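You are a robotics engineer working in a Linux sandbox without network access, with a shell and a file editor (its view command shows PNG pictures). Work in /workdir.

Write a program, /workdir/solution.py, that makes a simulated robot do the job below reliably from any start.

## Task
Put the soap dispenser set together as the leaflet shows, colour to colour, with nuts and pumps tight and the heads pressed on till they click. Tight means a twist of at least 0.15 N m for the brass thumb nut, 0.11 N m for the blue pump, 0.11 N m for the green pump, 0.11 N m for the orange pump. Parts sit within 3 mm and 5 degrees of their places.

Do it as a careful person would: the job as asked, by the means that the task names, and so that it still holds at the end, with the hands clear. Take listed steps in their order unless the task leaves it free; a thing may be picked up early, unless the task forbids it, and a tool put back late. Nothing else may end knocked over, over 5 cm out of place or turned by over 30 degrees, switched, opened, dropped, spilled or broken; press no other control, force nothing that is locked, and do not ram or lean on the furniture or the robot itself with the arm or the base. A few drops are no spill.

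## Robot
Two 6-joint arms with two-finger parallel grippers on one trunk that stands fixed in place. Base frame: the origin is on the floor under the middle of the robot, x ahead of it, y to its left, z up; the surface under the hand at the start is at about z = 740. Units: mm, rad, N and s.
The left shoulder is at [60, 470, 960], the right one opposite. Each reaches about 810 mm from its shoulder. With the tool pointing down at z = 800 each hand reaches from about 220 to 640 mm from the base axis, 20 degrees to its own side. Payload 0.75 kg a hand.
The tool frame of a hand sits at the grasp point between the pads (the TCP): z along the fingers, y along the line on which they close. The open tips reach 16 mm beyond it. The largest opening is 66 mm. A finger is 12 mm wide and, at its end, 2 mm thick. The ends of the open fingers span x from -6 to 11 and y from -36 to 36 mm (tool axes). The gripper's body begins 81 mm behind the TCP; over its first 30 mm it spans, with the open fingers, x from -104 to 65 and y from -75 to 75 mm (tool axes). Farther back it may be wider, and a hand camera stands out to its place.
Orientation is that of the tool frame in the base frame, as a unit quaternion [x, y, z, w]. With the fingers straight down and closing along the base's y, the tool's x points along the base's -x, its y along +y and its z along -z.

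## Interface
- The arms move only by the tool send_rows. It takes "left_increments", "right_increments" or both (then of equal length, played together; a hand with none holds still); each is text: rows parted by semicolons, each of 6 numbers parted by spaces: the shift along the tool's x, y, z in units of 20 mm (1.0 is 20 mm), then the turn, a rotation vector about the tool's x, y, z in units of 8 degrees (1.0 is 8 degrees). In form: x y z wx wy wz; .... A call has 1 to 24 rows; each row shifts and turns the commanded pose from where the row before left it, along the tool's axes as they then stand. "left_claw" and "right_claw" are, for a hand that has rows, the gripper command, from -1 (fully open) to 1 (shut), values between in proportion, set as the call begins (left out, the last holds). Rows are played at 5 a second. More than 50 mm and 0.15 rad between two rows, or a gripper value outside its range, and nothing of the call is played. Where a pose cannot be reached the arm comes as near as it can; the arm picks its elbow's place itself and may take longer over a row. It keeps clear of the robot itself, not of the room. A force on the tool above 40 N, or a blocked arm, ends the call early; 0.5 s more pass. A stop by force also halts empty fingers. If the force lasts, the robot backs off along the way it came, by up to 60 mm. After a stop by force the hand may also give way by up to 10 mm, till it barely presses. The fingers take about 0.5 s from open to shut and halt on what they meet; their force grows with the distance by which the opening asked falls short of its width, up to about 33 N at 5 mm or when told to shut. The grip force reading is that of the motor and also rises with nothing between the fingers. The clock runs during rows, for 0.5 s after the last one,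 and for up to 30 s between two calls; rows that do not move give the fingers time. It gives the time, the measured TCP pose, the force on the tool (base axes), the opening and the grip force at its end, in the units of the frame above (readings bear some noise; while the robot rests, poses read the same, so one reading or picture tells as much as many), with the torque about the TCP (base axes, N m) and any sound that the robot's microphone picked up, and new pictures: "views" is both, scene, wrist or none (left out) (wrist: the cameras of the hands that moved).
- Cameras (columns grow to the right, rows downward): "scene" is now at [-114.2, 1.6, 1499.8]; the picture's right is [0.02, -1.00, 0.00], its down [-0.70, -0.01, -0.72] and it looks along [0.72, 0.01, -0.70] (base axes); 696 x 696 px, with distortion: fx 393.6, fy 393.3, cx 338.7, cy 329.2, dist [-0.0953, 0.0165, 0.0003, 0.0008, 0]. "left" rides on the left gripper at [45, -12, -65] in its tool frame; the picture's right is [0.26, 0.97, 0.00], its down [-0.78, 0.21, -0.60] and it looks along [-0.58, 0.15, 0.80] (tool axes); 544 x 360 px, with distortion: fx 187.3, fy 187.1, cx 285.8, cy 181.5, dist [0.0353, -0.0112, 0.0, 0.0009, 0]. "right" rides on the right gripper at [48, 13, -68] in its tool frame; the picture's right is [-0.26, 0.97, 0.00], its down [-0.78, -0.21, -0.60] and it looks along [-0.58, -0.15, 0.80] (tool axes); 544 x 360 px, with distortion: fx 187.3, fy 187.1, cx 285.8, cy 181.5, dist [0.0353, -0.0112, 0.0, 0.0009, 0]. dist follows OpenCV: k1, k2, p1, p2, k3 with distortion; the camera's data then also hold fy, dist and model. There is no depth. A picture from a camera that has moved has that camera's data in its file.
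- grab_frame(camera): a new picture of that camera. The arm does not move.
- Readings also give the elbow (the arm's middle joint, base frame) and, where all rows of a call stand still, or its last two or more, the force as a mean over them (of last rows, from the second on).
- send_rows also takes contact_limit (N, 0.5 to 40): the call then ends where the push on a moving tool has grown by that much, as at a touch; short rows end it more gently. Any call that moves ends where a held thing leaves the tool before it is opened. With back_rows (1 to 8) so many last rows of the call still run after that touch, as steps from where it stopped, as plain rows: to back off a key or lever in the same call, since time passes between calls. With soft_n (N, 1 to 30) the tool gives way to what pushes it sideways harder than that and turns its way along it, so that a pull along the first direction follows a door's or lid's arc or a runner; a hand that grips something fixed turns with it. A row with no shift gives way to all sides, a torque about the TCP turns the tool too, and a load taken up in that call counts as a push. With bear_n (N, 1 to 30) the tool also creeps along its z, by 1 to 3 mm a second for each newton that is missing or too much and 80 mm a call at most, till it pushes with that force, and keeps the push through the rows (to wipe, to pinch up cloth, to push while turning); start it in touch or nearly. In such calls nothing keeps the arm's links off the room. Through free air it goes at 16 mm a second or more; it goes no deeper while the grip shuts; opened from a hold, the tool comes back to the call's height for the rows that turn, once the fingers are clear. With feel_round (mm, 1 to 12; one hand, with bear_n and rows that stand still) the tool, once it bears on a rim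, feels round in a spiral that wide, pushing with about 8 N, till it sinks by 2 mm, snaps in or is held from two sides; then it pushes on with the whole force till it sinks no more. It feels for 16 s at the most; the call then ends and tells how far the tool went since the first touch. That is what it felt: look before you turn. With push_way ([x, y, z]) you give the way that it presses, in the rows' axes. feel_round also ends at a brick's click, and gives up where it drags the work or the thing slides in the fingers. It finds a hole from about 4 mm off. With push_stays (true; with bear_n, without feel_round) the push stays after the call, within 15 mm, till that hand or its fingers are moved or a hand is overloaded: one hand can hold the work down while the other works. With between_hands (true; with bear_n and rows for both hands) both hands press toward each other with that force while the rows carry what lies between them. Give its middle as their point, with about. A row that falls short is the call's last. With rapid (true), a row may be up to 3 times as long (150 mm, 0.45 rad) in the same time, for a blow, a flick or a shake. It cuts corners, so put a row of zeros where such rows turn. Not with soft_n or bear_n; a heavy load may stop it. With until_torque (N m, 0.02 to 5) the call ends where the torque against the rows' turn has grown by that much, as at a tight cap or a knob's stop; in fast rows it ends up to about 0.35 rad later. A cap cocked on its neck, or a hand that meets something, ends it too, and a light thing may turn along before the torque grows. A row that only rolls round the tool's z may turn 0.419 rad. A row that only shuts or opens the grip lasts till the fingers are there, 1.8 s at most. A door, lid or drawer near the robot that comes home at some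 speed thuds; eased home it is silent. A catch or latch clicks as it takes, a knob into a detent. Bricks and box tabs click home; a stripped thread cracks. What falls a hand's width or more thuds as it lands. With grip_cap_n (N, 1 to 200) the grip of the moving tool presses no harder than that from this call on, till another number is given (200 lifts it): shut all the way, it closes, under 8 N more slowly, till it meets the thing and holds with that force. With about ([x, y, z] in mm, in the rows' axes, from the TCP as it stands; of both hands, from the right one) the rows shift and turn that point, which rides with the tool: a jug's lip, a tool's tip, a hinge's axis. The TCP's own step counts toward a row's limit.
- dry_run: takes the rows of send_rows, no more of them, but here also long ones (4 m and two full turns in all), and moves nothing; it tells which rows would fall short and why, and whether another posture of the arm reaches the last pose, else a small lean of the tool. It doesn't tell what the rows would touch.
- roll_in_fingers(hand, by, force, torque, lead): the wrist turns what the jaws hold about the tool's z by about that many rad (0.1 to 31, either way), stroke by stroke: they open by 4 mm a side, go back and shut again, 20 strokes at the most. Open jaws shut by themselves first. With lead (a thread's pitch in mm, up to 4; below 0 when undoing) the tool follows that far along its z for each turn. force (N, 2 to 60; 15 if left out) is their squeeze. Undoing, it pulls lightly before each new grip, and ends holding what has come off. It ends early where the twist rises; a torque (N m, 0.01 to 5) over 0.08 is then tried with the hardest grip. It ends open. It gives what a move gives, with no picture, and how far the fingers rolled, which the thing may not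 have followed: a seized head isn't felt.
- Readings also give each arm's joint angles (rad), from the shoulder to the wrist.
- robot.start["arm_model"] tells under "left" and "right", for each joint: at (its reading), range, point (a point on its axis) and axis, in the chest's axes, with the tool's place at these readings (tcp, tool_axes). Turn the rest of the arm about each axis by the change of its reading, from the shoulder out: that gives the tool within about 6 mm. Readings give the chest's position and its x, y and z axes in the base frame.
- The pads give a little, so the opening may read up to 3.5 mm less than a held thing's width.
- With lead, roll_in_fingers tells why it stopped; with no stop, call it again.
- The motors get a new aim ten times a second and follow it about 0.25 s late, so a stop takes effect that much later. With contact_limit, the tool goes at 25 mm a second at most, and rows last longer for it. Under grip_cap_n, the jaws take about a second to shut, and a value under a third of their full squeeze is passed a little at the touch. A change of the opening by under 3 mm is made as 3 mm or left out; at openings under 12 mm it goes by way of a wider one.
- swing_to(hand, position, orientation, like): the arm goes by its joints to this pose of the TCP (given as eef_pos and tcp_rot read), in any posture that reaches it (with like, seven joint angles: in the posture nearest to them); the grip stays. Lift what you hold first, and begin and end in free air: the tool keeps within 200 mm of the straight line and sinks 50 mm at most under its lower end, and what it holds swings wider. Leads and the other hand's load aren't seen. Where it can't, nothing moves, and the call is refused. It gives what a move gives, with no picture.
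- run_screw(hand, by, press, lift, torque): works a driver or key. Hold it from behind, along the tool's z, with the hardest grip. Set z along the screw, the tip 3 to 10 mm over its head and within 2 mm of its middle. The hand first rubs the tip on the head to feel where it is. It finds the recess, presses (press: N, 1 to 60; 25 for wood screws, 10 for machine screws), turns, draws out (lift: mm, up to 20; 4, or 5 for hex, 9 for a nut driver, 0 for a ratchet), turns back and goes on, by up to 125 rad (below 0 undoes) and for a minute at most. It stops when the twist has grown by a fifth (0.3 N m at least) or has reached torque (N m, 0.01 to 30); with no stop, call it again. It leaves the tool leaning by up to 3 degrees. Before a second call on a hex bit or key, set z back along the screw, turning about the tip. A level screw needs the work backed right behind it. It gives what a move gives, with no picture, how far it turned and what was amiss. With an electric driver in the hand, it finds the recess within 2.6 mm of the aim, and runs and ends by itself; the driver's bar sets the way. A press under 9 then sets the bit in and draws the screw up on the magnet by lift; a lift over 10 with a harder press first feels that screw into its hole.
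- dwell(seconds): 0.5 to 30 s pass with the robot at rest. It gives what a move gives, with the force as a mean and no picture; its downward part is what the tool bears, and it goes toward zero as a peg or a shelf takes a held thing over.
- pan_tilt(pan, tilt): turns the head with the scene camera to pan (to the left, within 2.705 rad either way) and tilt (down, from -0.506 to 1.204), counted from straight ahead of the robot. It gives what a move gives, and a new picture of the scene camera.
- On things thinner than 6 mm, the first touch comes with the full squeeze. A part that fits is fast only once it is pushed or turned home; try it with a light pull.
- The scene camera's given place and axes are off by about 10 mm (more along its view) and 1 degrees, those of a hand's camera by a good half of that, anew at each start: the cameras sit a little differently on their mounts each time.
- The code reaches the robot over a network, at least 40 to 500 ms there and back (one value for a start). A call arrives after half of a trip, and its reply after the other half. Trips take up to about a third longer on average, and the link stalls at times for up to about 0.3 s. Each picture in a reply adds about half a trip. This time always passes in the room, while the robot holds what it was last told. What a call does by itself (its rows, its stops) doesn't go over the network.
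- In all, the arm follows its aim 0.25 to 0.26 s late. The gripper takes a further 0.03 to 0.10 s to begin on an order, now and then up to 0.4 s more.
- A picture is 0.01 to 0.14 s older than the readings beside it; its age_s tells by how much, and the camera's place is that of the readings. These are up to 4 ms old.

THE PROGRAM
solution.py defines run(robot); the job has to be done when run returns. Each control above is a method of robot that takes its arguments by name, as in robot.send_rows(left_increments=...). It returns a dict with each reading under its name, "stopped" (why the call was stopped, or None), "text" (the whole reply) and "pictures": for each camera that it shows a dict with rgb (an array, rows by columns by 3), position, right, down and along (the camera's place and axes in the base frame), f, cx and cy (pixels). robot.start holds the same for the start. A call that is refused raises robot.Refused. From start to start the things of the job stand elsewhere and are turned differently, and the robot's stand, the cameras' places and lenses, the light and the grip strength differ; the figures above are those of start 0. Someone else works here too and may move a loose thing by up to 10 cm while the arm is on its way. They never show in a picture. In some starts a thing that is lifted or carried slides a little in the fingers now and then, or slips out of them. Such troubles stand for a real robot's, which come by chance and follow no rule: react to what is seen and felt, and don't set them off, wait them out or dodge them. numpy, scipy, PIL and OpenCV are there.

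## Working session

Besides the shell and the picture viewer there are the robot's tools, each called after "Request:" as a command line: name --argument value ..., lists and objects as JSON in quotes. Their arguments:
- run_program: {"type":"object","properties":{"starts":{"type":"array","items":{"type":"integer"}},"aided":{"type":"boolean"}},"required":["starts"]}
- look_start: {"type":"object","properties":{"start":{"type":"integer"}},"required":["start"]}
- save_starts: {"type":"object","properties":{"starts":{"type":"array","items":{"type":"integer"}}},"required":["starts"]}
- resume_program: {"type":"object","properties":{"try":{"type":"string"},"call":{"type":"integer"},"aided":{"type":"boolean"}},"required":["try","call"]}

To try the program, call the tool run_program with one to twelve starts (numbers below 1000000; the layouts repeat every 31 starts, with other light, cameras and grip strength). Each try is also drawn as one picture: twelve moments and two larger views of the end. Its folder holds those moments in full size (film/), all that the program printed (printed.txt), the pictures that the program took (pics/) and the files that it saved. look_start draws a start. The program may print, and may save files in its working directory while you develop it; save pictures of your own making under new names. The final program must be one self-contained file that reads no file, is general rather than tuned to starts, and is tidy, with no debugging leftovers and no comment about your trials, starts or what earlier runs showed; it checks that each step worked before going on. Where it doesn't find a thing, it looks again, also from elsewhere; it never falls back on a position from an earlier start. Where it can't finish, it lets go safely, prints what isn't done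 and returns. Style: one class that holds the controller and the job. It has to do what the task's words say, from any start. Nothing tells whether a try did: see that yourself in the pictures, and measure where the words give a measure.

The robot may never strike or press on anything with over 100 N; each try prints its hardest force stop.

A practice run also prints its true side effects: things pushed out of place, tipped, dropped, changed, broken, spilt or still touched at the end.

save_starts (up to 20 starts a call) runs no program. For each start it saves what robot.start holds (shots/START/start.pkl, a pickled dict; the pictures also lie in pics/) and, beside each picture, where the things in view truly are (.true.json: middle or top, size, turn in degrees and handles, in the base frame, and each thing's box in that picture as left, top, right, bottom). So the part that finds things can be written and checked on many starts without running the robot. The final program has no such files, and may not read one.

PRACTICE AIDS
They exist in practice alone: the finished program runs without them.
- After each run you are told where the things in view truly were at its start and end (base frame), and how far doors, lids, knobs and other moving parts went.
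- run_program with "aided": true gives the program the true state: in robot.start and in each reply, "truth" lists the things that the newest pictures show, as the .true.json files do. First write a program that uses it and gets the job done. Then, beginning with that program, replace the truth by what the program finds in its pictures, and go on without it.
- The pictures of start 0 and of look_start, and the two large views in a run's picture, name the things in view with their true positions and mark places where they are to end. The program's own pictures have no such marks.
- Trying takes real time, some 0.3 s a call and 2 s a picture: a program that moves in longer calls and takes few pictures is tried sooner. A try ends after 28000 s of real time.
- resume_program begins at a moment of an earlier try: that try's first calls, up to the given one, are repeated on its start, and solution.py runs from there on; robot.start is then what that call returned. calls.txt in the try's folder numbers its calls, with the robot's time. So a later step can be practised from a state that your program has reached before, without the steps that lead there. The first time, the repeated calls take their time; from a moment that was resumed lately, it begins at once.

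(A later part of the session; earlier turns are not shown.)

```bash
cd /workdir && for f in e12 e13 e14 e15 e16 e17 e18 e19 e20 e24 e25; do echo "#### $f"; cat dev/$f.py; done; ls runs
```

```text
#### e12
def run(robot):
    x=Lab(robot,2); h=L
    try:
        x.set_gap(h,40); x.go(h,up(x.tool(h),30))
        c=np.array([466.5,193,872.]); hi,lo=-35+140,-35-140
        x.go(h,at(c+[0,0,30],hi,0)); x.slide(h,at(c,hi,0),8)
        for k in range(10):
            x.settle(h); x.set_gap(h,0,3,grip_cap_n=15); x.say(h,'shut')
            stop=False
            for a,b in ((hi,hi-70),(hi-70,hi-140),(hi-140,hi-210),(hi-210,lo)):
                x.follow(h,[at(c,az,0) for az in np.linspace(a,b,10)[1:]]); 
                if k in(0,1) or abs(x.reading[h+'_ft_torque'][2])>.1: x.say(h,'  turn')
                if x.reading[h+'_ft_torque'][2]>.2: stop=True; break
            x.set_gap(h,36); t=x.shot(h,'nut5'); n=[q for q in t if 'nut' in q['name'] and q['centre'][2]>800][0]; print(k,n['centre'],n['yaw'],[q['centre'] for q in t if 'stand' in q['name']])
            if stop: break
            c=np.array(n['centre'])+[0,0,4]
            x.follow(h,[at(c,az,0) for az in np.linspace(lo,hi,36)[1:]])
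    finally: x.save()
#### e13
def where(x,h,name,zmin=800,tag='s'):
    t=x.shot(h,tag); n=[q for q in t if name in q['name'] and q['centre'][2]>zmin]; st=[(q['centre'][:2],q['yaw']) for q in t if 'stand' in q['name']]
    n=min(n,key=lambda q:np.linalg.norm(q['centre']-apply(x.tool(h),PAD))); return np.array(n['centre']),n['yaw'],n['tilt'],st
def run(robot):
    x=Lab(robot,2); h=L; d=np.array([-1.5,1.5,0])
    try:
        x.go(h,up(x.tool(h),80)); tilt=45
        G=at(np.array([612,96,740+12.])+d,-20,tilt); x.go(h,up(G,190)); x.set_gap(h,45); x.slide(h,up(G,30)); x.slide(h,G); x.settle(h); x.say(h,'at'); x.set_gap(h,0,3,grip_cap_n=200); x.say(h,'shut')
        x.slide(h,up(G,190)); print(where(x,h,'nut',tag='n1'))
        W=at(np.array([469,-93,865.5+12+3])+d,-54,tilt); x.go(h,up(W,50)); x.slide(h,W,8); x.settle(h,.7); x.say(h,'over'); c=where(x,h,'nut',tag='n2'); print(c)
        W=shifted(W,np.r_[(np.array([469,-93,0])-c[0]+apply(x.tool(h),PAD)-apply(W,PAD))[:2],0])
        for k in range(10):
            x.slide(h,W,4); x.settle(h,.7); x.slide(h,up(W,-7),1.5); x.say(h,'peck'); print(where(x,h,'nut',tag='n3'))
            if apply(x.tool(h),PAD)[2]<apply(W,PAD)[2]-5: break
        x.slide(h,up(W,-13),1.5); x.say(h,'down'); print(where(x,h,'nut',tag='n3'))
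        c=apply(x.tool(h),PAD); hi,lo=-54+38,-54-33
        x.follow(h,[at(c,az,tilt) for az in np.linspace(-54,lo,6)[1:]]); x.say(h,'turn'); x.set_gap(h,36)
        for k in range(40):
            x.follow(h,[at(c,az,tilt) for az in np.linspace(lo,hi,10)[1:]]); x.settle(h,1.2,2); x.set_gap(h,0,3,grip_cap_n=12)
            if k%6==0: x.say(h,'shut')
            x.follow(h,[at(c,az,tilt) for az in np.linspace(hi,lo,13)[1:]]); tz=x.reading[h+'_ft_torque']@x.tool(h)[:3,2]; x.say(h,'turn tool-z %.2f'%tz)
            x.set_gap(h,36); n=where(x,h,'nut',tag='n4')
            if k%3==0 or n[0][2]<863: print(k,n)
            c=n[0]+d+[0,0,3.5]
            if tz<-.18 or tz>.18: break
    finally: x.save()
#### e14
def where(x,h,name,zmin=700,tag='s'):
    t=x.shot(h,tag); n=[q for q in t if name==q['name'] and q['centre'][2]>zmin]; st=[(q['centre'][:2],q['yaw']) for q in t if 'stand' in q['name']]
    if not n: return None
    n=n[0]; return np.array(n['centre']),n['yaw'],n['tilt'],st
def run(robot):
    x=Lab(robot,2); h=R; N='green pump'
    try:
        x.go(L,up(x.tool(L),80)); x.go(L,at([330,400,1050],-10,0))
        Rm=rot_z(np.radians(162))@rot_y(-np.radians(74)); P=pose(Rm,np.array([229,-151,746])+30*Rm[:,2])
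        g=grasp((0,0,9),180,60,0); G=P@g
        if not np.isfinite(postures(h,G[None])).all(2).any(): g=grasp((0,0,9),180,60,180); G=P@g
        print(G, postures(h,G[None]))
        x.go(h,up(G,190)); x.set_gap(h,50); x.slide(h,up(G,40)); x.shot(h,'p0'); x.slide(h,G); x.settle(h); x.say(h,'at'); x.set_gap(h,0,3,grip_cap_n=200); x.say(h,'shut'); print(where(x,h,N,tag='p1'))
        x.slide(h,up(G,190)); print(where(x,h,N,tag='p1'))
        B=np.array([469,50,870.]); W=pose(rot_z(np.radians(35-180)),B+[0,0,106])@g
        x.go(h,up(W,20)); x.slide(h,W,8); x.settle(h,1); x.say(h,'over'); print(where(x,h,N,tag='p2'))
    finally: x.save()
#### e15
def where(x,h,name,zmin=700,tag='s'):
    t=x.shot(h,tag); n=[q for q in t if name==q['name'] and q['centre'][2]>zmin]; st=[(q['centre'][:2],q['yaw']) for q in t if 'stand' in q['name']]
    if not n: return None
    n=n[0]; return np.array(n['centre']),n['yaw'],n['tilt'],st
def run(robot):
    x=Lab(robot,2); h=R; N='green pump'
    try:
        g=grasp((0,0,9),180,48,0)
        B=np.array([469,49.5,870.]); W=pose(rot_z(np.radians(35-180)),B+[0,0,106])@g
        x.go(h,up(W,10)); x.slide(h,W,8); x.settle(h,1); x.say(h,'over'); print(where(x,h,N,tag='p2'))
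        W=up(W,-70); x.slide(h,W,8); x.settle(h,.7); c=where(x,h,N,tag='p2'); print(c)
        W=shifted(W,np.r_[(B-c[0]+apply(x.tool(h),PAD)-apply(W,PAD))[:2],0])
        x.slide(h,W,4); x.settle(h,.7); W=up(W,-24); x.slide(h,W,4)
        for k in range(1,9):
            x.slide(h,up(W,-6-3*k),1.5); x.say(h,'down'); print(where(x,h,N,tag='p3'))
            if apply(x.tool(h),PAD)[2]>apply(x.target(h),PAD)[2]+4: break
        x.set_gap(h,50); print(where(x,h,N,tag='p4'))
        x.slide(h,x.target(h)@pose(None,[0,0,-40])); x.slide(h,up(x.target(h),60)); n=where(x,h,N,tag='p4'); print(n)
    finally: x.save()
#### e16
def where(x,h,name,zmin=700,tag='s'):
    t=x.shot(h,tag); n=[q for q in t if name==q['name'] and q['centre'][2]>zmin]; st=[(q['centre'][:2],q['yaw']) for q in t if 'stand' in q['name']]
    if not n: return None
    n=n[0]; return np.array(n['centre']),n['yaw'],n['tilt'],st
def run(robot):
    x=Lab(robot,2); N='green pump'
    try:
        x.go(R,at([330,-300,1050],10,0)); h=L; d=np.array([-1.5,1.5,0])
        c=np.array([469,49,870.])+d; tilt=15; m=azof(h,c); hi,lo=m+60,m-60; print(m)
        x.go(h,up(at(c,hi,tilt),90)); x.set_gap(h,44); x.slide(h,up(at(c,hi,tilt),35)); x.shot(h,'p5'); x.slide(h,at(c,hi,tilt),8)
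        for k in range(9):
            x.settle(h,1.2,2); x.set_gap(h,0,3,grip_cap_n=10); x.say(h,'shut')
            for a,b in ((hi,m),(m,lo)):
                x.follow(h,[at(c,az,tilt) for az in np.linspace(a,b,10)[1:]],push=[0,0,-2,0,0,0]); tz=x.reading[h+'_ft_torque']@x.tool(h)[:3,2]; x.say(h,'  turn tool-z %.2f'%tz)
            x.set_gap(h,42); n=where(x,h,N,tag='p6'); print(k,n,[(q['centre'],q['yaw']) for q in x.log[-1]['truth'] if 'green disp' in q['name']])
            c=n[0]+d+[0,0,39]
            x.follow(h,[at(c,az,tilt) for az in np.linspace(lo,hi,16)[1:]],push=np.zeros(6))
    finally: x.save()
#### e17
def where(x,h,name,zmin=700,tag='s'):
    t=x.shot(h,tag); n=[q for q in t if name==q['name'] and q['centre'][2]>zmin]; st=[(q['centre'],q['yaw'],q['tilt']) for q in t if 'stand' in q['name'] or q['name']=='green pump']
    if not n: return None
    n=n[0]; return from_truth(n).T[:3,3],n['yaw'],n['tilt'],st
def run(robot):
    x=Lab(robot,2); N='blue pump head'; h=R
    try:
        x.slide(L,up(x.target(L),80)); x.go(L,at([330,400,1050],-10,0))
        Wd=world(x.shot('scene','w')); Wd.pop(N,None); Hd=from_truth(dict(name=N,centre=[264,-304,751.5],yaw=-155,tilt=0)).T
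        par=[(a,t,r) for a in (140,160,180,200,220,-40,-20,0,20,40) for t in range(0,55,5) for r in (0,180)]; gs=np.array([grasp((0,0,17),*p) for p in par]); Gl=pose(rot_z(np.pi),[469,49,894.])
        ok=np.isfinite(postures(h,Hd@gs)).all(2).any(1)&np.isfinite(postures(h,up(Gl,30)@gs)).all(2).any(1); cl=clearance(hand_balls(40),Hd@gs,Wd.values(),floor=730); i=np.argmax(cl-99*~ok); print(par[i],cl[i]); g=gs[i]; G=Hd@g; assert cl[i]>4
        x.go(h,up(G,170)); x.set_gap(h,40); x.slide(h,up(G,35)); x.shot(h,'h0'); x.slide(h,G,8); x.settle(h); x.say(h,'at'); x.set_gap(h,0,3,grip_cap_n=200); x.say(h,'shut'); print(where(x,h,N,tag='h1'))
        x.slide(h,up(G,200)); print(where(x,h,N,tag='h1'))
        B=np.array([469,49,894.]); W=pose(rot_z(np.pi),B+[0,0,5])@g
        x.go(h,up(W,30)); x.slide(h,W,8); x.settle(h,1); x.say(h,'over'); c=where(x,h,N,tag='h2'); print(c)
        W=shifted(W,np.r_[(B-c[0]+apply(x.tool(h),PAD)-apply(W,PAD))[:2],0])
        x.slide(h,W,4); x.settle(h,.7); print(where(x,h,N,tag='h2'))
        for k in range(1,7):
            x.slide(h,up(W,-3*k),1.5); x.say(h,'down'); print(where(x,h,N,tag='h3'))
            if apply(x.tool(h),PAD)[2]>apply(x.target(h),PAD)[2]+4: break
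    finally: x.save()
#### e18
class Rec(Assembler):
    def send(s,hand,aims,**o):
        a=s.arms[hand]; r=super().send(hand,aims,**o); s.log.append((hand,'send',np.array(aims),a.goal.copy(),s.read_joints(hand),np.array(r[hand+'_wrist_force']),np.array(r[hand+'_ft_torque']))); return r
    def swing(s,hand,q):
        super().swing(hand,q); a=s.arms[hand]; s.log.append((hand,'swing',a.aim[None],a.goal.copy(),s.read_joints(hand),None,None))
def run(robot):
    x=Rec(robot); x.log=[]; rng=np.random.default_rng(1)
    try:
        for h in HANDS:
            sg=1 if h=='left' else -1
            for p,az,t,roll in (((470,90*sg,1000),-40*sg,25,0),((470,60*sg,990),-20*sg,70,180),((330,400*sg,950),-10*sg,0,0),((250,520*sg,930),0,20,180)):
                T=at(p,az,t,roll); q=postures(h,T[None])[0]; d=np.nan_to_num(np.abs(q-x.arms[h].goal).sum(1)+5*(q[:,4]<0),nan=99)
                if d.min()>98: print('skip',h,p); continue
                x.swing(h,q[d.argmin()])
                for k in range(22):
                    sc=rng.choice([2,5,12])
                    x.slide(h,nudged(T,np.r_[rng.normal(0,sc,3),rng.normal(0,sc/400,3)]),rng.choice([3,8,20]))
                    if k%7==3: x.send(h,[x.arms[h].aim]*10)
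    finally: pickle.dump(x.log,open('log.pkl','wb'))
#### e19
def where(x,h,name,zmin=700,tag='s'):
    t=x.shot(h,tag); n=[q for q in t if name==q['name'] and q['centre'][2]>zmin]; st=[(q['centre'],q['yaw'],q['tilt']) for q in t if 'stand' in q['name'] or q['name']=='green pump']
    if not n: return None
    n=n[0]; return from_truth(n).T[:3,3],n['yaw'],n['tilt'],st
def run(robot):
    x=Lab(robot,2); N='blue pump head'; h=R
    try:
        W=x.tool(h); x.go(h,up(W,20)); W=shifted(W,np.array([469.3,49.3,915])-apply(W,PAD))
        for dy in (-4,-3,-2.3,-1.6,-1,0,1,1.6,2.3,3,4):
            A=shifted(W,[0,dy,0]); x.slide(h,A,4,push=np.zeros(6)); x.settle(h,.6); p=apply(x.tool(h),PAD)
            x.slide(h,up(A,-11),1.5,push=[0,0,-1,0,0,0]); print(p,end=' '); x.say(h,'down'); print('        ',where(x,h,N,tag='h3'))
            x.slide(h,A,4,push=np.zeros(6))
    finally: x.save()
#### e20
def where(x,h,name,zmin=700,tag='s'):
    t=x.shot(h,tag); n=[q for q in t if name==q['name'] and q['centre'][2]>zmin]; st=[(q['centre'],q['yaw'],q['tilt']) for q in t if 'stand' in q['name'] or q['name']=='green pump']
    if not n: return None
    n=n[0]; return from_truth(n).T[:3,3],n['yaw'],n['tilt'],st
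def run(robot):
    x=Lab(robot,2); N='blue pump head'; h=R
    try:
        W=x.tool(h); x.go(h,up(W,20)); W=shifted(W,np.array([469.2,49.3,917])-apply(W,PAD))
        x.slide(h,W,4); x.settle(h,1); W=up(W,-16); x.slide(h,W,1.5,push=[0,0,-1,0,0,0]); x.say(h,'down'); print('        ',where(x,h,N,tag='h3'))
        for F in (4,8,12,16,20,25,30):
            x.play(h,[x.arms[h].goal]*4,push=[0,0,-F,0,0,0]); x.say(h,'F%d'%F); print([k for k in x.reading if not k.startswith(('left','right'))]) if F==4 else 0; print('        ',where(x,h,N,tag='h3'))
        x.play(h,[x.arms[h].goal]*8,push=np.zeros(6)); x.say(h,'rel'); print('        ',where(x,h,N,tag='h3'))
        x.play(h,[x.arms[h].goal]*4,push=[0,0,3,0,0,0]); x.say(h,'pull'); print('        ',where(x,h,N,tag='h3'))
        x.play(h,[x.arms[h].goal]*4,push=np.zeros(6)); c=apply(x.tool(h),PAD); T=x.tool(h)
        for a in (-5,-13,-25,-13):
            x.slide(h,turned_about(T,c,np.radians(a)),3); x.say(h,'turn%d'%a); print('        ',where(x,h,N,tag='h3'))
        x.set_gap(h,40); print('        ',where(x,h,N,tag='h4')); x.slide(h,up(x.target(h),40)); print('        ',where(x,h,N,tag='h4'))
    finally: x.save()
#### e24
def where(x,h,name,zmin=700,tag='s'):
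    t=x.shot(h,tag); n=[q for q in t if name==q['name'] and q['centre'][2]>zmin]; st=[(q['centre'],q['yaw'],q['tilt']) for q in t if 'stand' in q['name'] or q['name']=='green pump']
    if not n: return None
    n=n[0]; return from_truth(n).T[:3,3],n['yaw'],n['tilt'],st
def run(robot):
    x=Lab(robot,2); N='green pump head'; h=R
    try:
        x.slide(L,up(x.target(L),80)); x.go(L,at([330,400,1050],-10,0))
        Wd=world(x.shot('scene','w')); Wd.pop(N,None); Hd=from_truth(dict(name=N,centre=[408,-236,751.5],yaw=3,tilt=0)).T
        g=grasp((0,0,17),20,40,180); G=Hd@g
        Bk=G@pose(None,(0,0,-45)); x.go(h,up(Bk,170)); x.set_gap(h,38); x.slide(h,Bk); x.shot(h,'h0'); x.slide(h,G,8); x.settle(h); x.say(h,'at'); x.set_gap(h,0,3,grip_cap_n=200); x.say(h,'shut'); print(where(x,h,N,tag='h1'))
        x.slide(h,Bk); x.slide(h,up(Bk,170)); print(where(x,h,N,tag='h1'))
        B=np.array([469.5,49,894.]); W=pose(rot_z(np.radians(0)),B+[0,0,5])@g
        x.go(h,up(W,30)); x.slide(h,W,8); x.settle(h,1); x.say(h,'over'); c=where(x,h,N,tag='h2'); print(c)
        W=shifted(W,np.r_[(B-c[0]+apply(x.tool(h),PAD)-apply(W,PAD))[:2],0])
        x.slide(h,W,4); x.settle(h,.7); print(where(x,h,N,tag='h2'))
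        W=up(W,-14); x.slide(h,W,1.5,push=[0,0,-1,0,0,0]); x.say(h,'down'); print('        ',where(x,h,N,tag='h3'))
        for F in (4,8,12,16,20,25,30):
            x.play(h,[x.arms[h].goal]*4,push=[0,0,-F,0,0,0]); x.say(h,'F%d'%F); print([k for k in x.reading if not k.startswith(('left','right'))]) if F==4 else 0; print('        ',where(x,h,N,tag='h3'))
        x.play(h,[x.arms[h].goal]*8,push=np.zeros(6)); x.say(h,'rel'); print('        ',where(x,h,N,tag='h3'))
        x.play(h,[x.arms[h].goal]*4,push=[0,0,3,0,0,0]); x.say(h,'pull'); print('        ',where(x,h,N,tag='h3'))
    finally: x.save()
#### e25
def run(robot):
    x=Lab(robot,2); h=R; a=x.arms[h]
    # state: F16 applied about goal
    T=x.tool(h); print(apply(T,PAD), robot.start.keys())
    G=shifted(T,[-.3,.1,-1]); a.goal=joint_path(h,[G],x.joints(h))[0]; a.drag=np.clip((joint_path(h,[up(G,-2)],a.goal)[0]-a.goal)/.0012,-1,1); a.push=np.array([0,0,-16.,0,0,0]); a.aim=x.command_for(h,a.goal)
    def show(tag):
        x.say(h,tag); print('      cmd-meas',forward(h,a.aim)[:3,3]-forward(h,x.read_joints(h))[:3,3], x.reading['text'][-120:].replace('\n','|') if tag=='F20' else '')
    for F in (20,20,12,4,0,10,20,25,15,5,0,20,30,30,33,25,20):
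        try: x.play(h,[a.goal]*3,push=[0,0,-F,0,0,0])
        except Setback as e: print(e, x.reading['text'])
        show('F%d'%F)
003_start2
004_start2
005_start2
005_start3
006_start3
007_start2
007_start3
008_start3
009_start3
010_start3
011_start2
012_start2
013_start2
014_start2
015_start2
016_start2
017_start2
018_start2
019_start2
020_start2
021_start2
022_start2
023_start2
024_start2
025_start2
026_start2
027_start2
027_start3
027_start5
028_start2
029_start2
030_start2
031_start2
032_start2
032_start3
033_start0
033_start2
034_start1
034_start11
034_start12
034_start14
034_start16
034_start21
034_start23
034_start26
034_start3
034_start4
034_start7
034_start8
035_start2
036_start2
037_start2
038_start10
038_start13
038_start15
038_start17
038_start18
038_start19
038_start5
038_start6
038_start9
039_start20
039_start22
039_start24
039_start25
039_start27
039_start28
039_start29
039_start30
```

```bash
cd /workdir && for f in e7 e8 e9 e10 e11; do echo "#### $f"; cat dev/$f.py; done; for r in 011 012 013 014; do echo "### $r"; cut -c1-170 runs/${r}_start2/printed.txt | head -40; done
```

```text
#### e7
def run(robot):
    x=C(robot,3); L,R='left','right'
    try:
        global LAG
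        LAG=LAG*1e-6
        x.swing(L,pose(tool(-35,25),[470,110,960]))
        q0=x.aim[L].copy()
        def go(d,tag,n=1):
            x.send(L,[q0+d]*n,tag); x.log[-1]['cmd']=q0+d
        for i in range(5): go(0,'still')
        for v in list(range(1,31))+list(range(29,-20,-1)): go(v*.001,'stair')
        for i in range(4): go(-.019,'still2',3)
        for v in (0.03,0.035,0.04,0.05,0.07,0.1,0.105,0.11,.05,.045,.04,.03,.01,-.02,-.025): go(v*np.array([1,-1,1,1,-1,1]),'steps')
        for v in (0.03,0.04,0.07,.05,.045,.01,-.02):
            a=x.aim[L]; b=q0+v*np.array([1,-1,1,1,-1,1])
            x.send(L,[a+(b-a)*s for s in (.3,.55,.75,.87,.95,.985,1,1)],'eased'); x.log[-1]['cmd']=b
    finally: x.save()
#### e8
def bottle(x,h,p,yaw,well,tilt,azp,verbose=True):
    # tool azimuth at place azp; bottle long axis must end along y
    az=min([azp+(yaw-90)+k*180 for k in(-2,-1,0,1,2)],key=lambda a:abs(a-azof(h,p)))
    G=at([p[0],p[1],740+109],az,tilt); x.go(h,up(G,80)); x.set_gap(h,45); x.slide(h,G); x.say(h,'at'); x.settle(h); x.say(h,'settled')
    x.set_gap(h,0,3); x.say(h,'shut')
    x.slide(h,up(G,130)); x.say(h,'lifted'); x.shot(h,'held',['bottle'])
    W=at([well[0],well[1],770+109+6],azp,tilt); x.slide(h,up(W,95)); x.slide(h,W); x.say(h,'over'); x.settle(h,.7); x.say(h,'settled'); x.shot(h,'over',['bottle','stand'])
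    for k in range(4):
        x.slide(h,up(W,-8-7*k),3); x.say(h,'down')
    x.shot(h,'in',['bottle','stand'])
    x.set_gap(h,45,3); x.say(h,'open'); x.slide(h,up(W,60)); x.shot(h,'left',['bottle','stand'])
def run(robot):
    x=Lab(robot,2)
    try:
        x.go(R,at([330,-400,1050],10,0))
        bottle(x,L,(396,351),3,(468,135),0,-40)
        bottle(x,L,(271,261),-144,(468,50),25,-60)
        bottle(x,L,(270,388),152,(468,-35),30,-60)
    finally: x.save()
#### e9
def run(robot):
    x=Lab(robot,2); h=L
    try:
        p=(270,388); tilt=27; azp=-51; az=azp+(152-90)-0
        G=at([p[0],p[1],740+109],az,tilt); x.go(h,up(G,80)); x.set_gap(h,45); x.slide(h,G); x.settle(h); x.set_gap(h,0,3)
        x.slide(h,up(G,170))
        W=at([468,-35,770+109+6],azp,tilt); x.go(h,up(W,100)); x.slide(h,W); x.settle(h,.7); x.shot(h,"over",['orange disp'])
        x.slide(h,up(W,-29),3); x.say(h,'down'); x.set_gap(h,45,3); x.slide(h,up(W,60)); x.shot(h,'left',['bottle','stand'])
        # bar
        G=at([313,50,760],-90,10); x.go(h,up(G,150)); x.set_gap(h,60); x.slide(h,up(G,30)); x.shot(h,'bar0',['bar']); x.slide(h,G); x.settle(h); x.say(h,'at bar'); x.set_gap(h,0,3); x.say(h,'shut')
        x.slide(h,up(G,30),8); x.say(h,'lift'); x.shot(h,'bar1',['bar']); x.slide(h,up(G,130)); x.say(h,'lift'); x.shot(h,'bar1',['bar'])
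        W=at([468,50,740+130+4+6],-90,10); x.slide(h,up(W,8)); x.slide(h,W,4); x.settle(h,.7); x.say(h,'over'); x.shot(h,'bar2',['bar','bottle','stand'])
        for k in range(1,8):
            x.slide(h,up(W,-4.5*k),2); x.say(h,'down'); x.shot(h,'bar3',['neck bar'])
        x.set_gap(h,60,3); x.slide(h,up(W,60)); x.shot(h,'bar4',['bar','bottle','stand'])
    finally: x.save()
#### e10
def run(robot):
    x=Lab(robot,2); h=L
    try:
        G=at([313,50,760],-90,10); x.go(h,up(G,150)); x.set_gap(h,60); x.slide(h,up(G,30)); x.slide(h,G); x.settle(h); x.set_gap(h,0,3)
        x.slide(h,up(G,30),8,push=[0,0,2,0,0,0]); x.say(h,'lift'); x.slide(h,up(G,130)); x.say(h,'lift')
        W=at([468,50,740+130+4+6],-90,10); x.slide(h,up(W,8)); x.slide(h,W,4); x.settle(h,.7); x.say(h,'over'); x.shot(h,'bar2',['neck bar'])
        x.slide(h,up(W,-13),2); x.say(h,'down'); x.slide(h,up(W,-20),2);  x.say(h,'down'); x.shot(h,'bar3',['neck bar'])
        for f,tz in ((1,.1),(1.5,.2),(2,.3),(2.5,.3)):
            a=np.arange(1,25)*np.pi/6
            P=np.c_[f*np.cos(a),f*np.sin(a),0*a+1,0*a,0*a,tz*np.sin(1.5*a)]; P[-1]=[0,0,1,0,0,0]
            x.play(h,[x.arms[h].goal]*24,push=P); x.say(h,'stir'); x.shot(h,'bar3',['neck bar','stand'])
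            x.slide(h,up(x.target(h),-3),2); x.say(h,'down')
            if apply(x.tool(h),PAD)[2]<853: break
        x.slide(h,up(W,-30),2,push=np.zeros(6)); x.say(h,'down')
        x.set_gap(h,60,3); x.slide(h,up(W,60)); x.shot(h,'bar4',['neck bar','bottle','stand'])
    finally: x.save()
#### e11
def run(robot):
    x=Lab(robot,2); h=L
    try:
        x.go(h,at([430,100,980],-90,20))
        G=at([453,451,740+12.5],-35,0); x.go(h,up(G,200)); x.set_gap(h,45); x.slide(h,up(G,30)); x.shot(h,'nut0',['nut']); x.slide(h,G); x.settle(h); x.say(h,'at'); x.set_gap(h,0,3); x.say(h,'shut')
        x.slide(h,up(G,180)); x.say(h,'lift'); x.shot(h,'nut1',['nut'])
        W=at([468,193,865.5+12.5+3],-35,0); x.slide(h,up(W,40)); x.slide(h,W,8); x.settle(h,.7); x.say(h,'over'); t=x.shot(h,'nut2',['nut'])
        c=[np.array(k['centre']) for k in t if 'nut' in k['name'] and k['centre'][2]>800][0]; d=np.r_[(np.array([468,193,0])-c+apply(x.tool(h),PAD)-apply(W,PAD))[:2],0]; print(d)
        for off in (4,3,2,1,0):
            V=shifted(W,d+[off*.57,off*.82,0]); x.slide(h,V,4); x.settle(h,.7); x.slide(h,up(V,-9),1.5); x.say(h,'peck%s'%off); x.shot(h,'nut3',['nut'])
            if off: x.slide(h,V,4)
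        V=up(V,-9); P=apply(V,PAD)
        x.slide(h,V,push=[0,0,-2,0,0,0]); x.say(h,'push')
        for k in range(6):
            V=turned_about(V,P,-np.radians(30)); x.slide(h,V,12); x.say(h,'turn')
        x.shot(h,'nut4',['nut','stand'])
        x.set_gap(h,34); x.shot(h,'nut4',['nut','stand'])
        r=robot.roll_in_fingers(hand=h,by=6.3,force=10,torque=0.2,lead=1.0); x.note(r); x.say(h,'rolled'); x.shot(h,'nut5',['nut','stand'])
        r=robot.roll_in_fingers(hand=h,by=20,force=10,torque=0.2,lead=1.0); x.note(r); x.say(h,'rolled'); x.shot(h,'nut5',['nut','stand'])
    finally: x.save()
### 011
  6.5 l at [395.5 350.9 848.6] e [-0.5 -0.1 -0.4] [-0.   0.2  0.2] F [ 1.3 -0.1  3.2] Tz 0.05 gap 45.0 0.1  left joints allow a turn about the tool's z of: [4.189, -1.745
  6.5 l settled [395.5 350.9 848.6] e [-0.5 -0.1 -0.4] [-0.   0.2  0.2] F [ 1.3 -0.1  3.2] Tz 0.05 gap 45.0 0.1  left joints allow a turn about the tool's z of: [4.189, -
  8.2 l shut [395.  351.1 847.5] e [-1.   0.1 -1.5] [0.  0.4 0.2] F [-4.4  1.2  4.5] Tz 0.01 gap 20.4 33.3  left joints allow a turn about the tool's z of: [4.189, -1.745
 10.4 l lifted [396.3 351.2 978.7] e [ 0.3  0.2 -0.3] [0.1 0.3 0.4] F [ 1.4 -0.1 -5.7] Tz -0.03 gap 20.5 32.9  left joints allow a turn about the tool's z of: [4.189, -1.
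       blue dispenser bottle [398.0, 351.0, 932.0] 3.0 0 
       green dispenser bottle [271.0, 261.0, 800.0] -144.0 0 
       orange dispenser bottle [270.0, 388.0, 800.0] 152.0 0 
 17.1 l over [466.6 134.8 884.8] e [-1.4 -0.2 -0.2] [-0.1  0.2 -0.1] F [ 0.5 -1.2  4.5] Tz -0.01 gap 20.5 33.0  left joints allow a turn about the tool's z of: [2.967, -2
 18.1 l settled [468.1 135.5 884.9] e [ 0.1  0.5 -0.1] [ 0.3  0.1 -0.2] F [-10.3   8.3  -1.3] Tz 0.02 gap 20.5 33.0  left joints allow a turn about the tool's z of: [2.96
       blue dispenser bottle [471.0, 133.0, 838.0] -90.0 0 
       green dispenser bottle [271.0, 261.0, 800.0] -144.0 0 
       orange dispenser bottle [270.0, 388.0, 800.0] 152.0 0 
       dispenser stand [468.0, 50.0, 803.0] -90.0 0 
 20.1 l down [467.6 135.8 875. ] e [-0.4  0.8 -2. ] [ 0.1 -0.1 -0.2] F [ 3.3 -1.3  2.2] Tz 0.05 gap 20.5 33.2  left joints allow a turn about the tool's z of: [2.967, -2.
 21.5 l down [467.4 136.1 871.3] e [-0.6  1.1  1.3] [ 0.1 -0.1  0. ] F [-0.8  0.3  4. ] Tz 0.00 gap 20.5 33.5  left joints allow a turn about the tool's z of: [2.967, -2.
 23.0 l down [467.9 135.7 863.5] e [-0.1  0.7  0.5] [ 0.2 -0.   0. ] F [-1.2  0.9  2.9] Tz -0.04 gap 20.5 32.7  left joints allow a turn about the tool's z of: [2.967, -2
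 24.4 l down [468.1 135.8 857.6] e [0.1 0.8 1.6] [ 0.1 -0.1  0. ] F [ 0.4 -1.5  6.9] Tz -0.01 gap 20.5 32.9  left joints allow a turn about the tool's z of: [2.967, -2.96
       blue dispenser bottle [469.0, 134.0, 810.0] -90.0 1 
       green dispenser bottle [271.0, 261.0, 800.0] -144.0 0 
       orange dispenser bottle [270.0, 388.0, 800.0] 152.0 0 
       dispenser stand [468.0, 50.0, 803.0] -90.0 0 
 27.4 l open [468.2 135.8 857.7] e [0.2 0.8 1.7] [ 0.1 -0.1  0. ] F [-1.2  2.   0.4] Tz 0.01 gap 45.5 0.0  left joints allow a turn about the tool's z of: [2.967, -2.967]
       blue dispenser bottle [468.0, 134.0, 810.0] -90.0 0 
       green dispenser bottle [271.0, 261.0, 800.0] -144.0 0 
       orange dispenser bottle [270.0, 388.0, 800.0] 152.0 0 
       dispenser stand [468.0, 50.0, 803.0] -90.0 0 
 35.4 l at [269.4 261.3 848.6] e [-1.6  0.3 -0.4] [ 0.1  0.5 -0.3] F [ 1.6 -0.3  4.1] Tz -0.17 gap 45.5 0.1  left joints allow a turn about the tool's z of: [1.047, -4.88
 36.5 l settled [270.4 261.2 849.4] e [-0.6  0.2  0.4] [0.  0.1 0.2] F [ 4.7 -2.3 -3.9] Tz -0.01 gap 45.5 0.1  left joints allow a turn about the tool's z of: [1.047, -4.
 38.1 l shut [270.8 260.6 850.2] e [-0.2 -0.4  1.2] [-0.3 -0.2  0.1] F [ 6.2 -2.6 -0.1] Tz -0.11 gap 20.9 33.0  left joints allow a turn about the tool's z of: [1.047, -4
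 40.4 l lifted [271.  260.8 978. ] e [ 0.  -0.2 -1. ] [-0.1 -0.6  0.3] F [ 0.3 -0.2 -5.9] Tz 0.11 gap 20.9 33.2  left joints allow a turn about the tool's z of: [1.396, -
       blue dispenser bottle [468.0, 134.0, 810.0] -90.0 0 
       green dispenser bottle [272.0, 261.0, 928.0] -144.0 1 
       orange dispenser bottle [270.0, 388.0, 800.0] 152.0 0 
 46.6 l over [466.9  48.3 887. ] e [-1.1 -1.7  2. ] [-0.  -0.2 -0.4] F [ 1.  -0.3  4.3] Tz -0.10 gap 20.9 33.0  left joints allow a turn about the tool's z of: [2.618, -3
 50.9 l settled [468.1  49.5 885.5] e [ 0.1 -0.5  0.5] [-0.1 -0.1  0.1] F [ 0.3 -0.6  0.8] Tz -0.03 gap 20.9 33.1  left joints allow a turn about the tool's z of: [2.618,
       blue dispenser bottle [468.0, 134.0, 810.0] -90.0 0 
       green dispenser bottle [468.0, 49.0, 836.0] -91.0 1 
       orange dispenser bottle [270.0, 388.0, 800.0] 152.0 0 
       dispenser stand [468.0, 50.0, 803.0] -90.0 0 
 52.9 l down [467.7  49.4 877.9] e [-0.3 -0.6  0.9] [-0.4 -0.2 -0.2] F [ 1.5 -1.4  3.5] Tz -0.11 gap 20.9 33.0  left joints allow a turn about the tool's z of: [2.618, -3
### 012
Traceback (most recent call last):
  File "solution.py", line 753, in run
    W=at([468,-35,770+109+6],azp,tilt); x.slide(h,up(W,125)); x.slide(h,W); x.settle(h,.7); x.shot(h,'over',['orange disp'])
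                                        ~~~~~~~^^^^^^^^^^^^^
  File "solution.py", line 672, in slide
    return self.follow(hand, straight(self.target(hand), T, step), **options)
           ~~~~~~~~~~~^^^^^^^^^^^^^^^^^^^^^^^^^^^^^^^^^^^^^^^^^^^^^^^^^^^^^^^
  File "solution.py", line 667, in follow
    raise Setback(f"the {hand} arm can't follow its way")
<run_path>.Setback: the left arm can't follow its way
### 013
       orange dispenser bottle [469.0, -35.0, 836.0] 90.0 1 
 88.9 l down [468.6 -36.6 859.9] e [ 0.6 -1.6  3.9] [-0.4 -0.1  0.2] F [ 2.3 -1.9  9.8] Tz 0.13 gap 20.5 33.3 
       blue dispenser bottle [468.0, 134.0, 810.0] -90.0 0 
       green dispenser bottle [468.0, 49.0, 810.0] -91.0 0 
       orange dispenser bottle [469.0, -35.0, 810.0] 90.0 0 
       dispenser stand [468.0, 50.0, 803.0] -90.0 0 
       neck bar [313.0, 50.0, 759.0] -90.0 0 
       bar rest [313.0, 50.0, 748.0] -90.0 0 
103.4 l at bar [313.   50.  759.6] e [ 0.   0.  -0.4] [ 0. -0. -0.] F [-1.3  3.5 -1.4] Tz 0.05 gap 59.6 0.1 
105.0 l shut [313.   48.9 760.8] e [ 0.  -1.1  0.8] [-0.1 -0.   0. ] F [-2.3  2.3  1.2] Tz -0.04 gap 41.4 32.6 
106.7 l lift [312.3  51.6 784.4] e [-0.7  1.6 -5.6] [0.6 0.2 0.2] F [ 1.4 -0.2 -8.2] Tz 0.08 gap 41.4 32.6 
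       neck bar [313.0, 52.0, 784.0] -90.0 1 
       bar rest [314.0, 50.0, 748.0] -90.0 0 
109.1 l lift [312.2  50.7 884.2] e [-0.8  0.7 -5.8] [0.5 0.1 0.1] F [ 0.9 -1.4 -6.5] Tz 0.01 gap 41.4 33.1 
       neck bar [313.0, 52.0, 883.0] -90.0 1 
       bar rest [314.0, 50.0, 748.0] -90.0 0 
119.0 l over [468.1  50.1 879.8] e [ 0.1  0.1 -0.2] [ 0.  -0.   0.2] F [-5.   5.6 -5.3] Tz 0.07 gap 41.4 33.0 
       neck bar [470.0, 51.0, 879.0] -90.0 0 
       blue dispenser bottle [468.0, 134.0, 810.0] -90.0 0 
       green dispenser bottle [468.0, 49.0, 810.0] -91.0 0 
       orange dispenser bottle [469.0, -35.0, 810.0] 90.0 0 
       dispenser stand [468.0, 50.0, 803.0] -90.0 0 
       bar rest [314.0, 50.0, 748.0] -90.0 0 
121.0 l down [468.1  50.2 875.8] e [0.1 0.2 0.3] [-0.  -0.1  0.3] F [-1.9  0.5  1. ] Tz -0.01 gap 41.4 32.8 
       neck bar [469.0, 51.0, 875.0] -90.0 0 
123.0 l down [468.6  49.7 873. ] e [ 0.6 -0.3  2. ] [-0.2 -0.1  0.4] F [ 1.6 -2.5  1.6] Tz -0.05 gap 41.4 32.8 
       neck bar [470.0, 50.0, 872.0] -90.0 0 
124.9 l down [468.8  49.2 868.4] e [ 0.8 -0.8  1.9] [-0.2 -0.1  0.3] F [ 3.5 -3.1  2.5] Tz 0.00 gap 41.4 32.7 
       neck bar [470.0, 50.0, 867.0] -90.0 1 
126.8 l down [468.3  49.1 864.8] e [ 0.3 -0.9  2.8] [-0.3 -0.1  0.4] F [-0.3 -0.3  2.7] Tz -0.03 gap 41.4 33.1 
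       neck bar [470.0, 50.0, 863.0] -90.0 2 
128.8 l down [469.   48.7 861.8] e [ 1.  -1.3  4.3] [-0.4 -0.2  0.3] F [-1.4  1.7  3.6] Tz -0.04 gap 41.4 33.3 
       neck bar [470.0, 49.0, 860.0] -90.0 3 
130.8 l down [469.   48.5 861. ] e [ 1.  -1.5  8. ] [-0.4 -0.3  0.3] F [ 1.4 -0.3  9.5] Tz -0.04 gap 41.4 32.8 
       neck bar [470.0, 49.0, 860.0] -90.0 4 
132.8 l down [469.5  48.1 860.9] e [ 1.5 -1.9 12.4] [-0.7 -0.4  0.4] F [ 3.4 -2.2 15.6] Tz 0.00 gap 41.4 32.8 
       neck bar [470.0, 49.0, 860.0] -90.0 4 
       neck bar [471.0, 49.0, 860.0] -90.0 5 
       blue dispenser bottle [468.0, 134.0, 810.0] -90.0 0 
       green dispenser bottle [468.0, 49.0, 810.0] -91.0 0 
### 014
105.1 l lift [313.2  49.1 788.7] e [ 0.2 -0.9 -1.3] [ 0.2 -0.1  0.1] F [ 1.  -1.7 -8.3] Tz 0.02 gap 41.4 32.9 
106.9 l lift [312.2  49.2 887.9] e [-0.8 -0.8 -2.1] [-0.2 -0.   0.1] F [ 0.9 -1.3 -7. ] Tz 0.04 gap 41.4 33.5 
114.0 l over [468.5  50.1 879.8] e [ 0.5  0.1 -0.2] [ 0.2 -0.1 -0. ] F [-12.6  11.3  -2.2] Tz 0.00 gap 41.4 33.1 
       neck bar [470.0, 51.0, 879.0] -90.0 0 
116.9 l down [468.1  49.1 867. ] e [ 0.1 -0.9  0. ] [ 0.1 -0.1  0.1] F [ 0.6 -0.4  3.8] Tz 0.00 gap 41.4 33.3 
118.5 l down [467.8  49.5 860.7] e [-0.2 -0.5  0.7] [ 0.2 -0.2  0.1] F [ 2.1 -1.   2.4] Tz -0.04 gap 41.4 33.1 
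       neck bar [469.0, 50.0, 860.0] -90.0 0 
124.7 l stir [465.7  49.4 851.3] e [-2.3 -0.6 -8.7] [ 0.4  0.4 -0. ] F [ 6.6 -4.8  2.8] Tz 0.11 gap 41.4 32.4 
       neck bar [467.0, 51.0, 851.0] -90.0 0 
       dispenser stand [468.0, 50.0, 803.0] -90.0 0 
126.5 l down [465.7  49.3 851.2] e [-2.3 -0.7 -5.8] [ 0.3  0.4 -0. ] F [ 1.6 -1.   3.2] Tz 0.02 gap 41.4 33.1 
128.1 l down [466.4  48.7 851.1] e [-1.6 -1.3  1.1] [-0.3  0.2  0. ] F [ 7.4 -5.7 11.9] Tz -0.05 gap 41.4 32.6 
       neck bar [467.0, 50.0, 850.0] -90.0 0 
       blue dispenser bottle [468.0, 134.0, 810.0] -90.0 0 
       green dispenser bottle [468.0, 49.0, 810.0] -91.0 0 
       orange dispenser bottle [469.0, -35.0, 810.0] 90.0 0 
       dispenser stand [468.0, 50.0, 803.0] -90.0 0 
```

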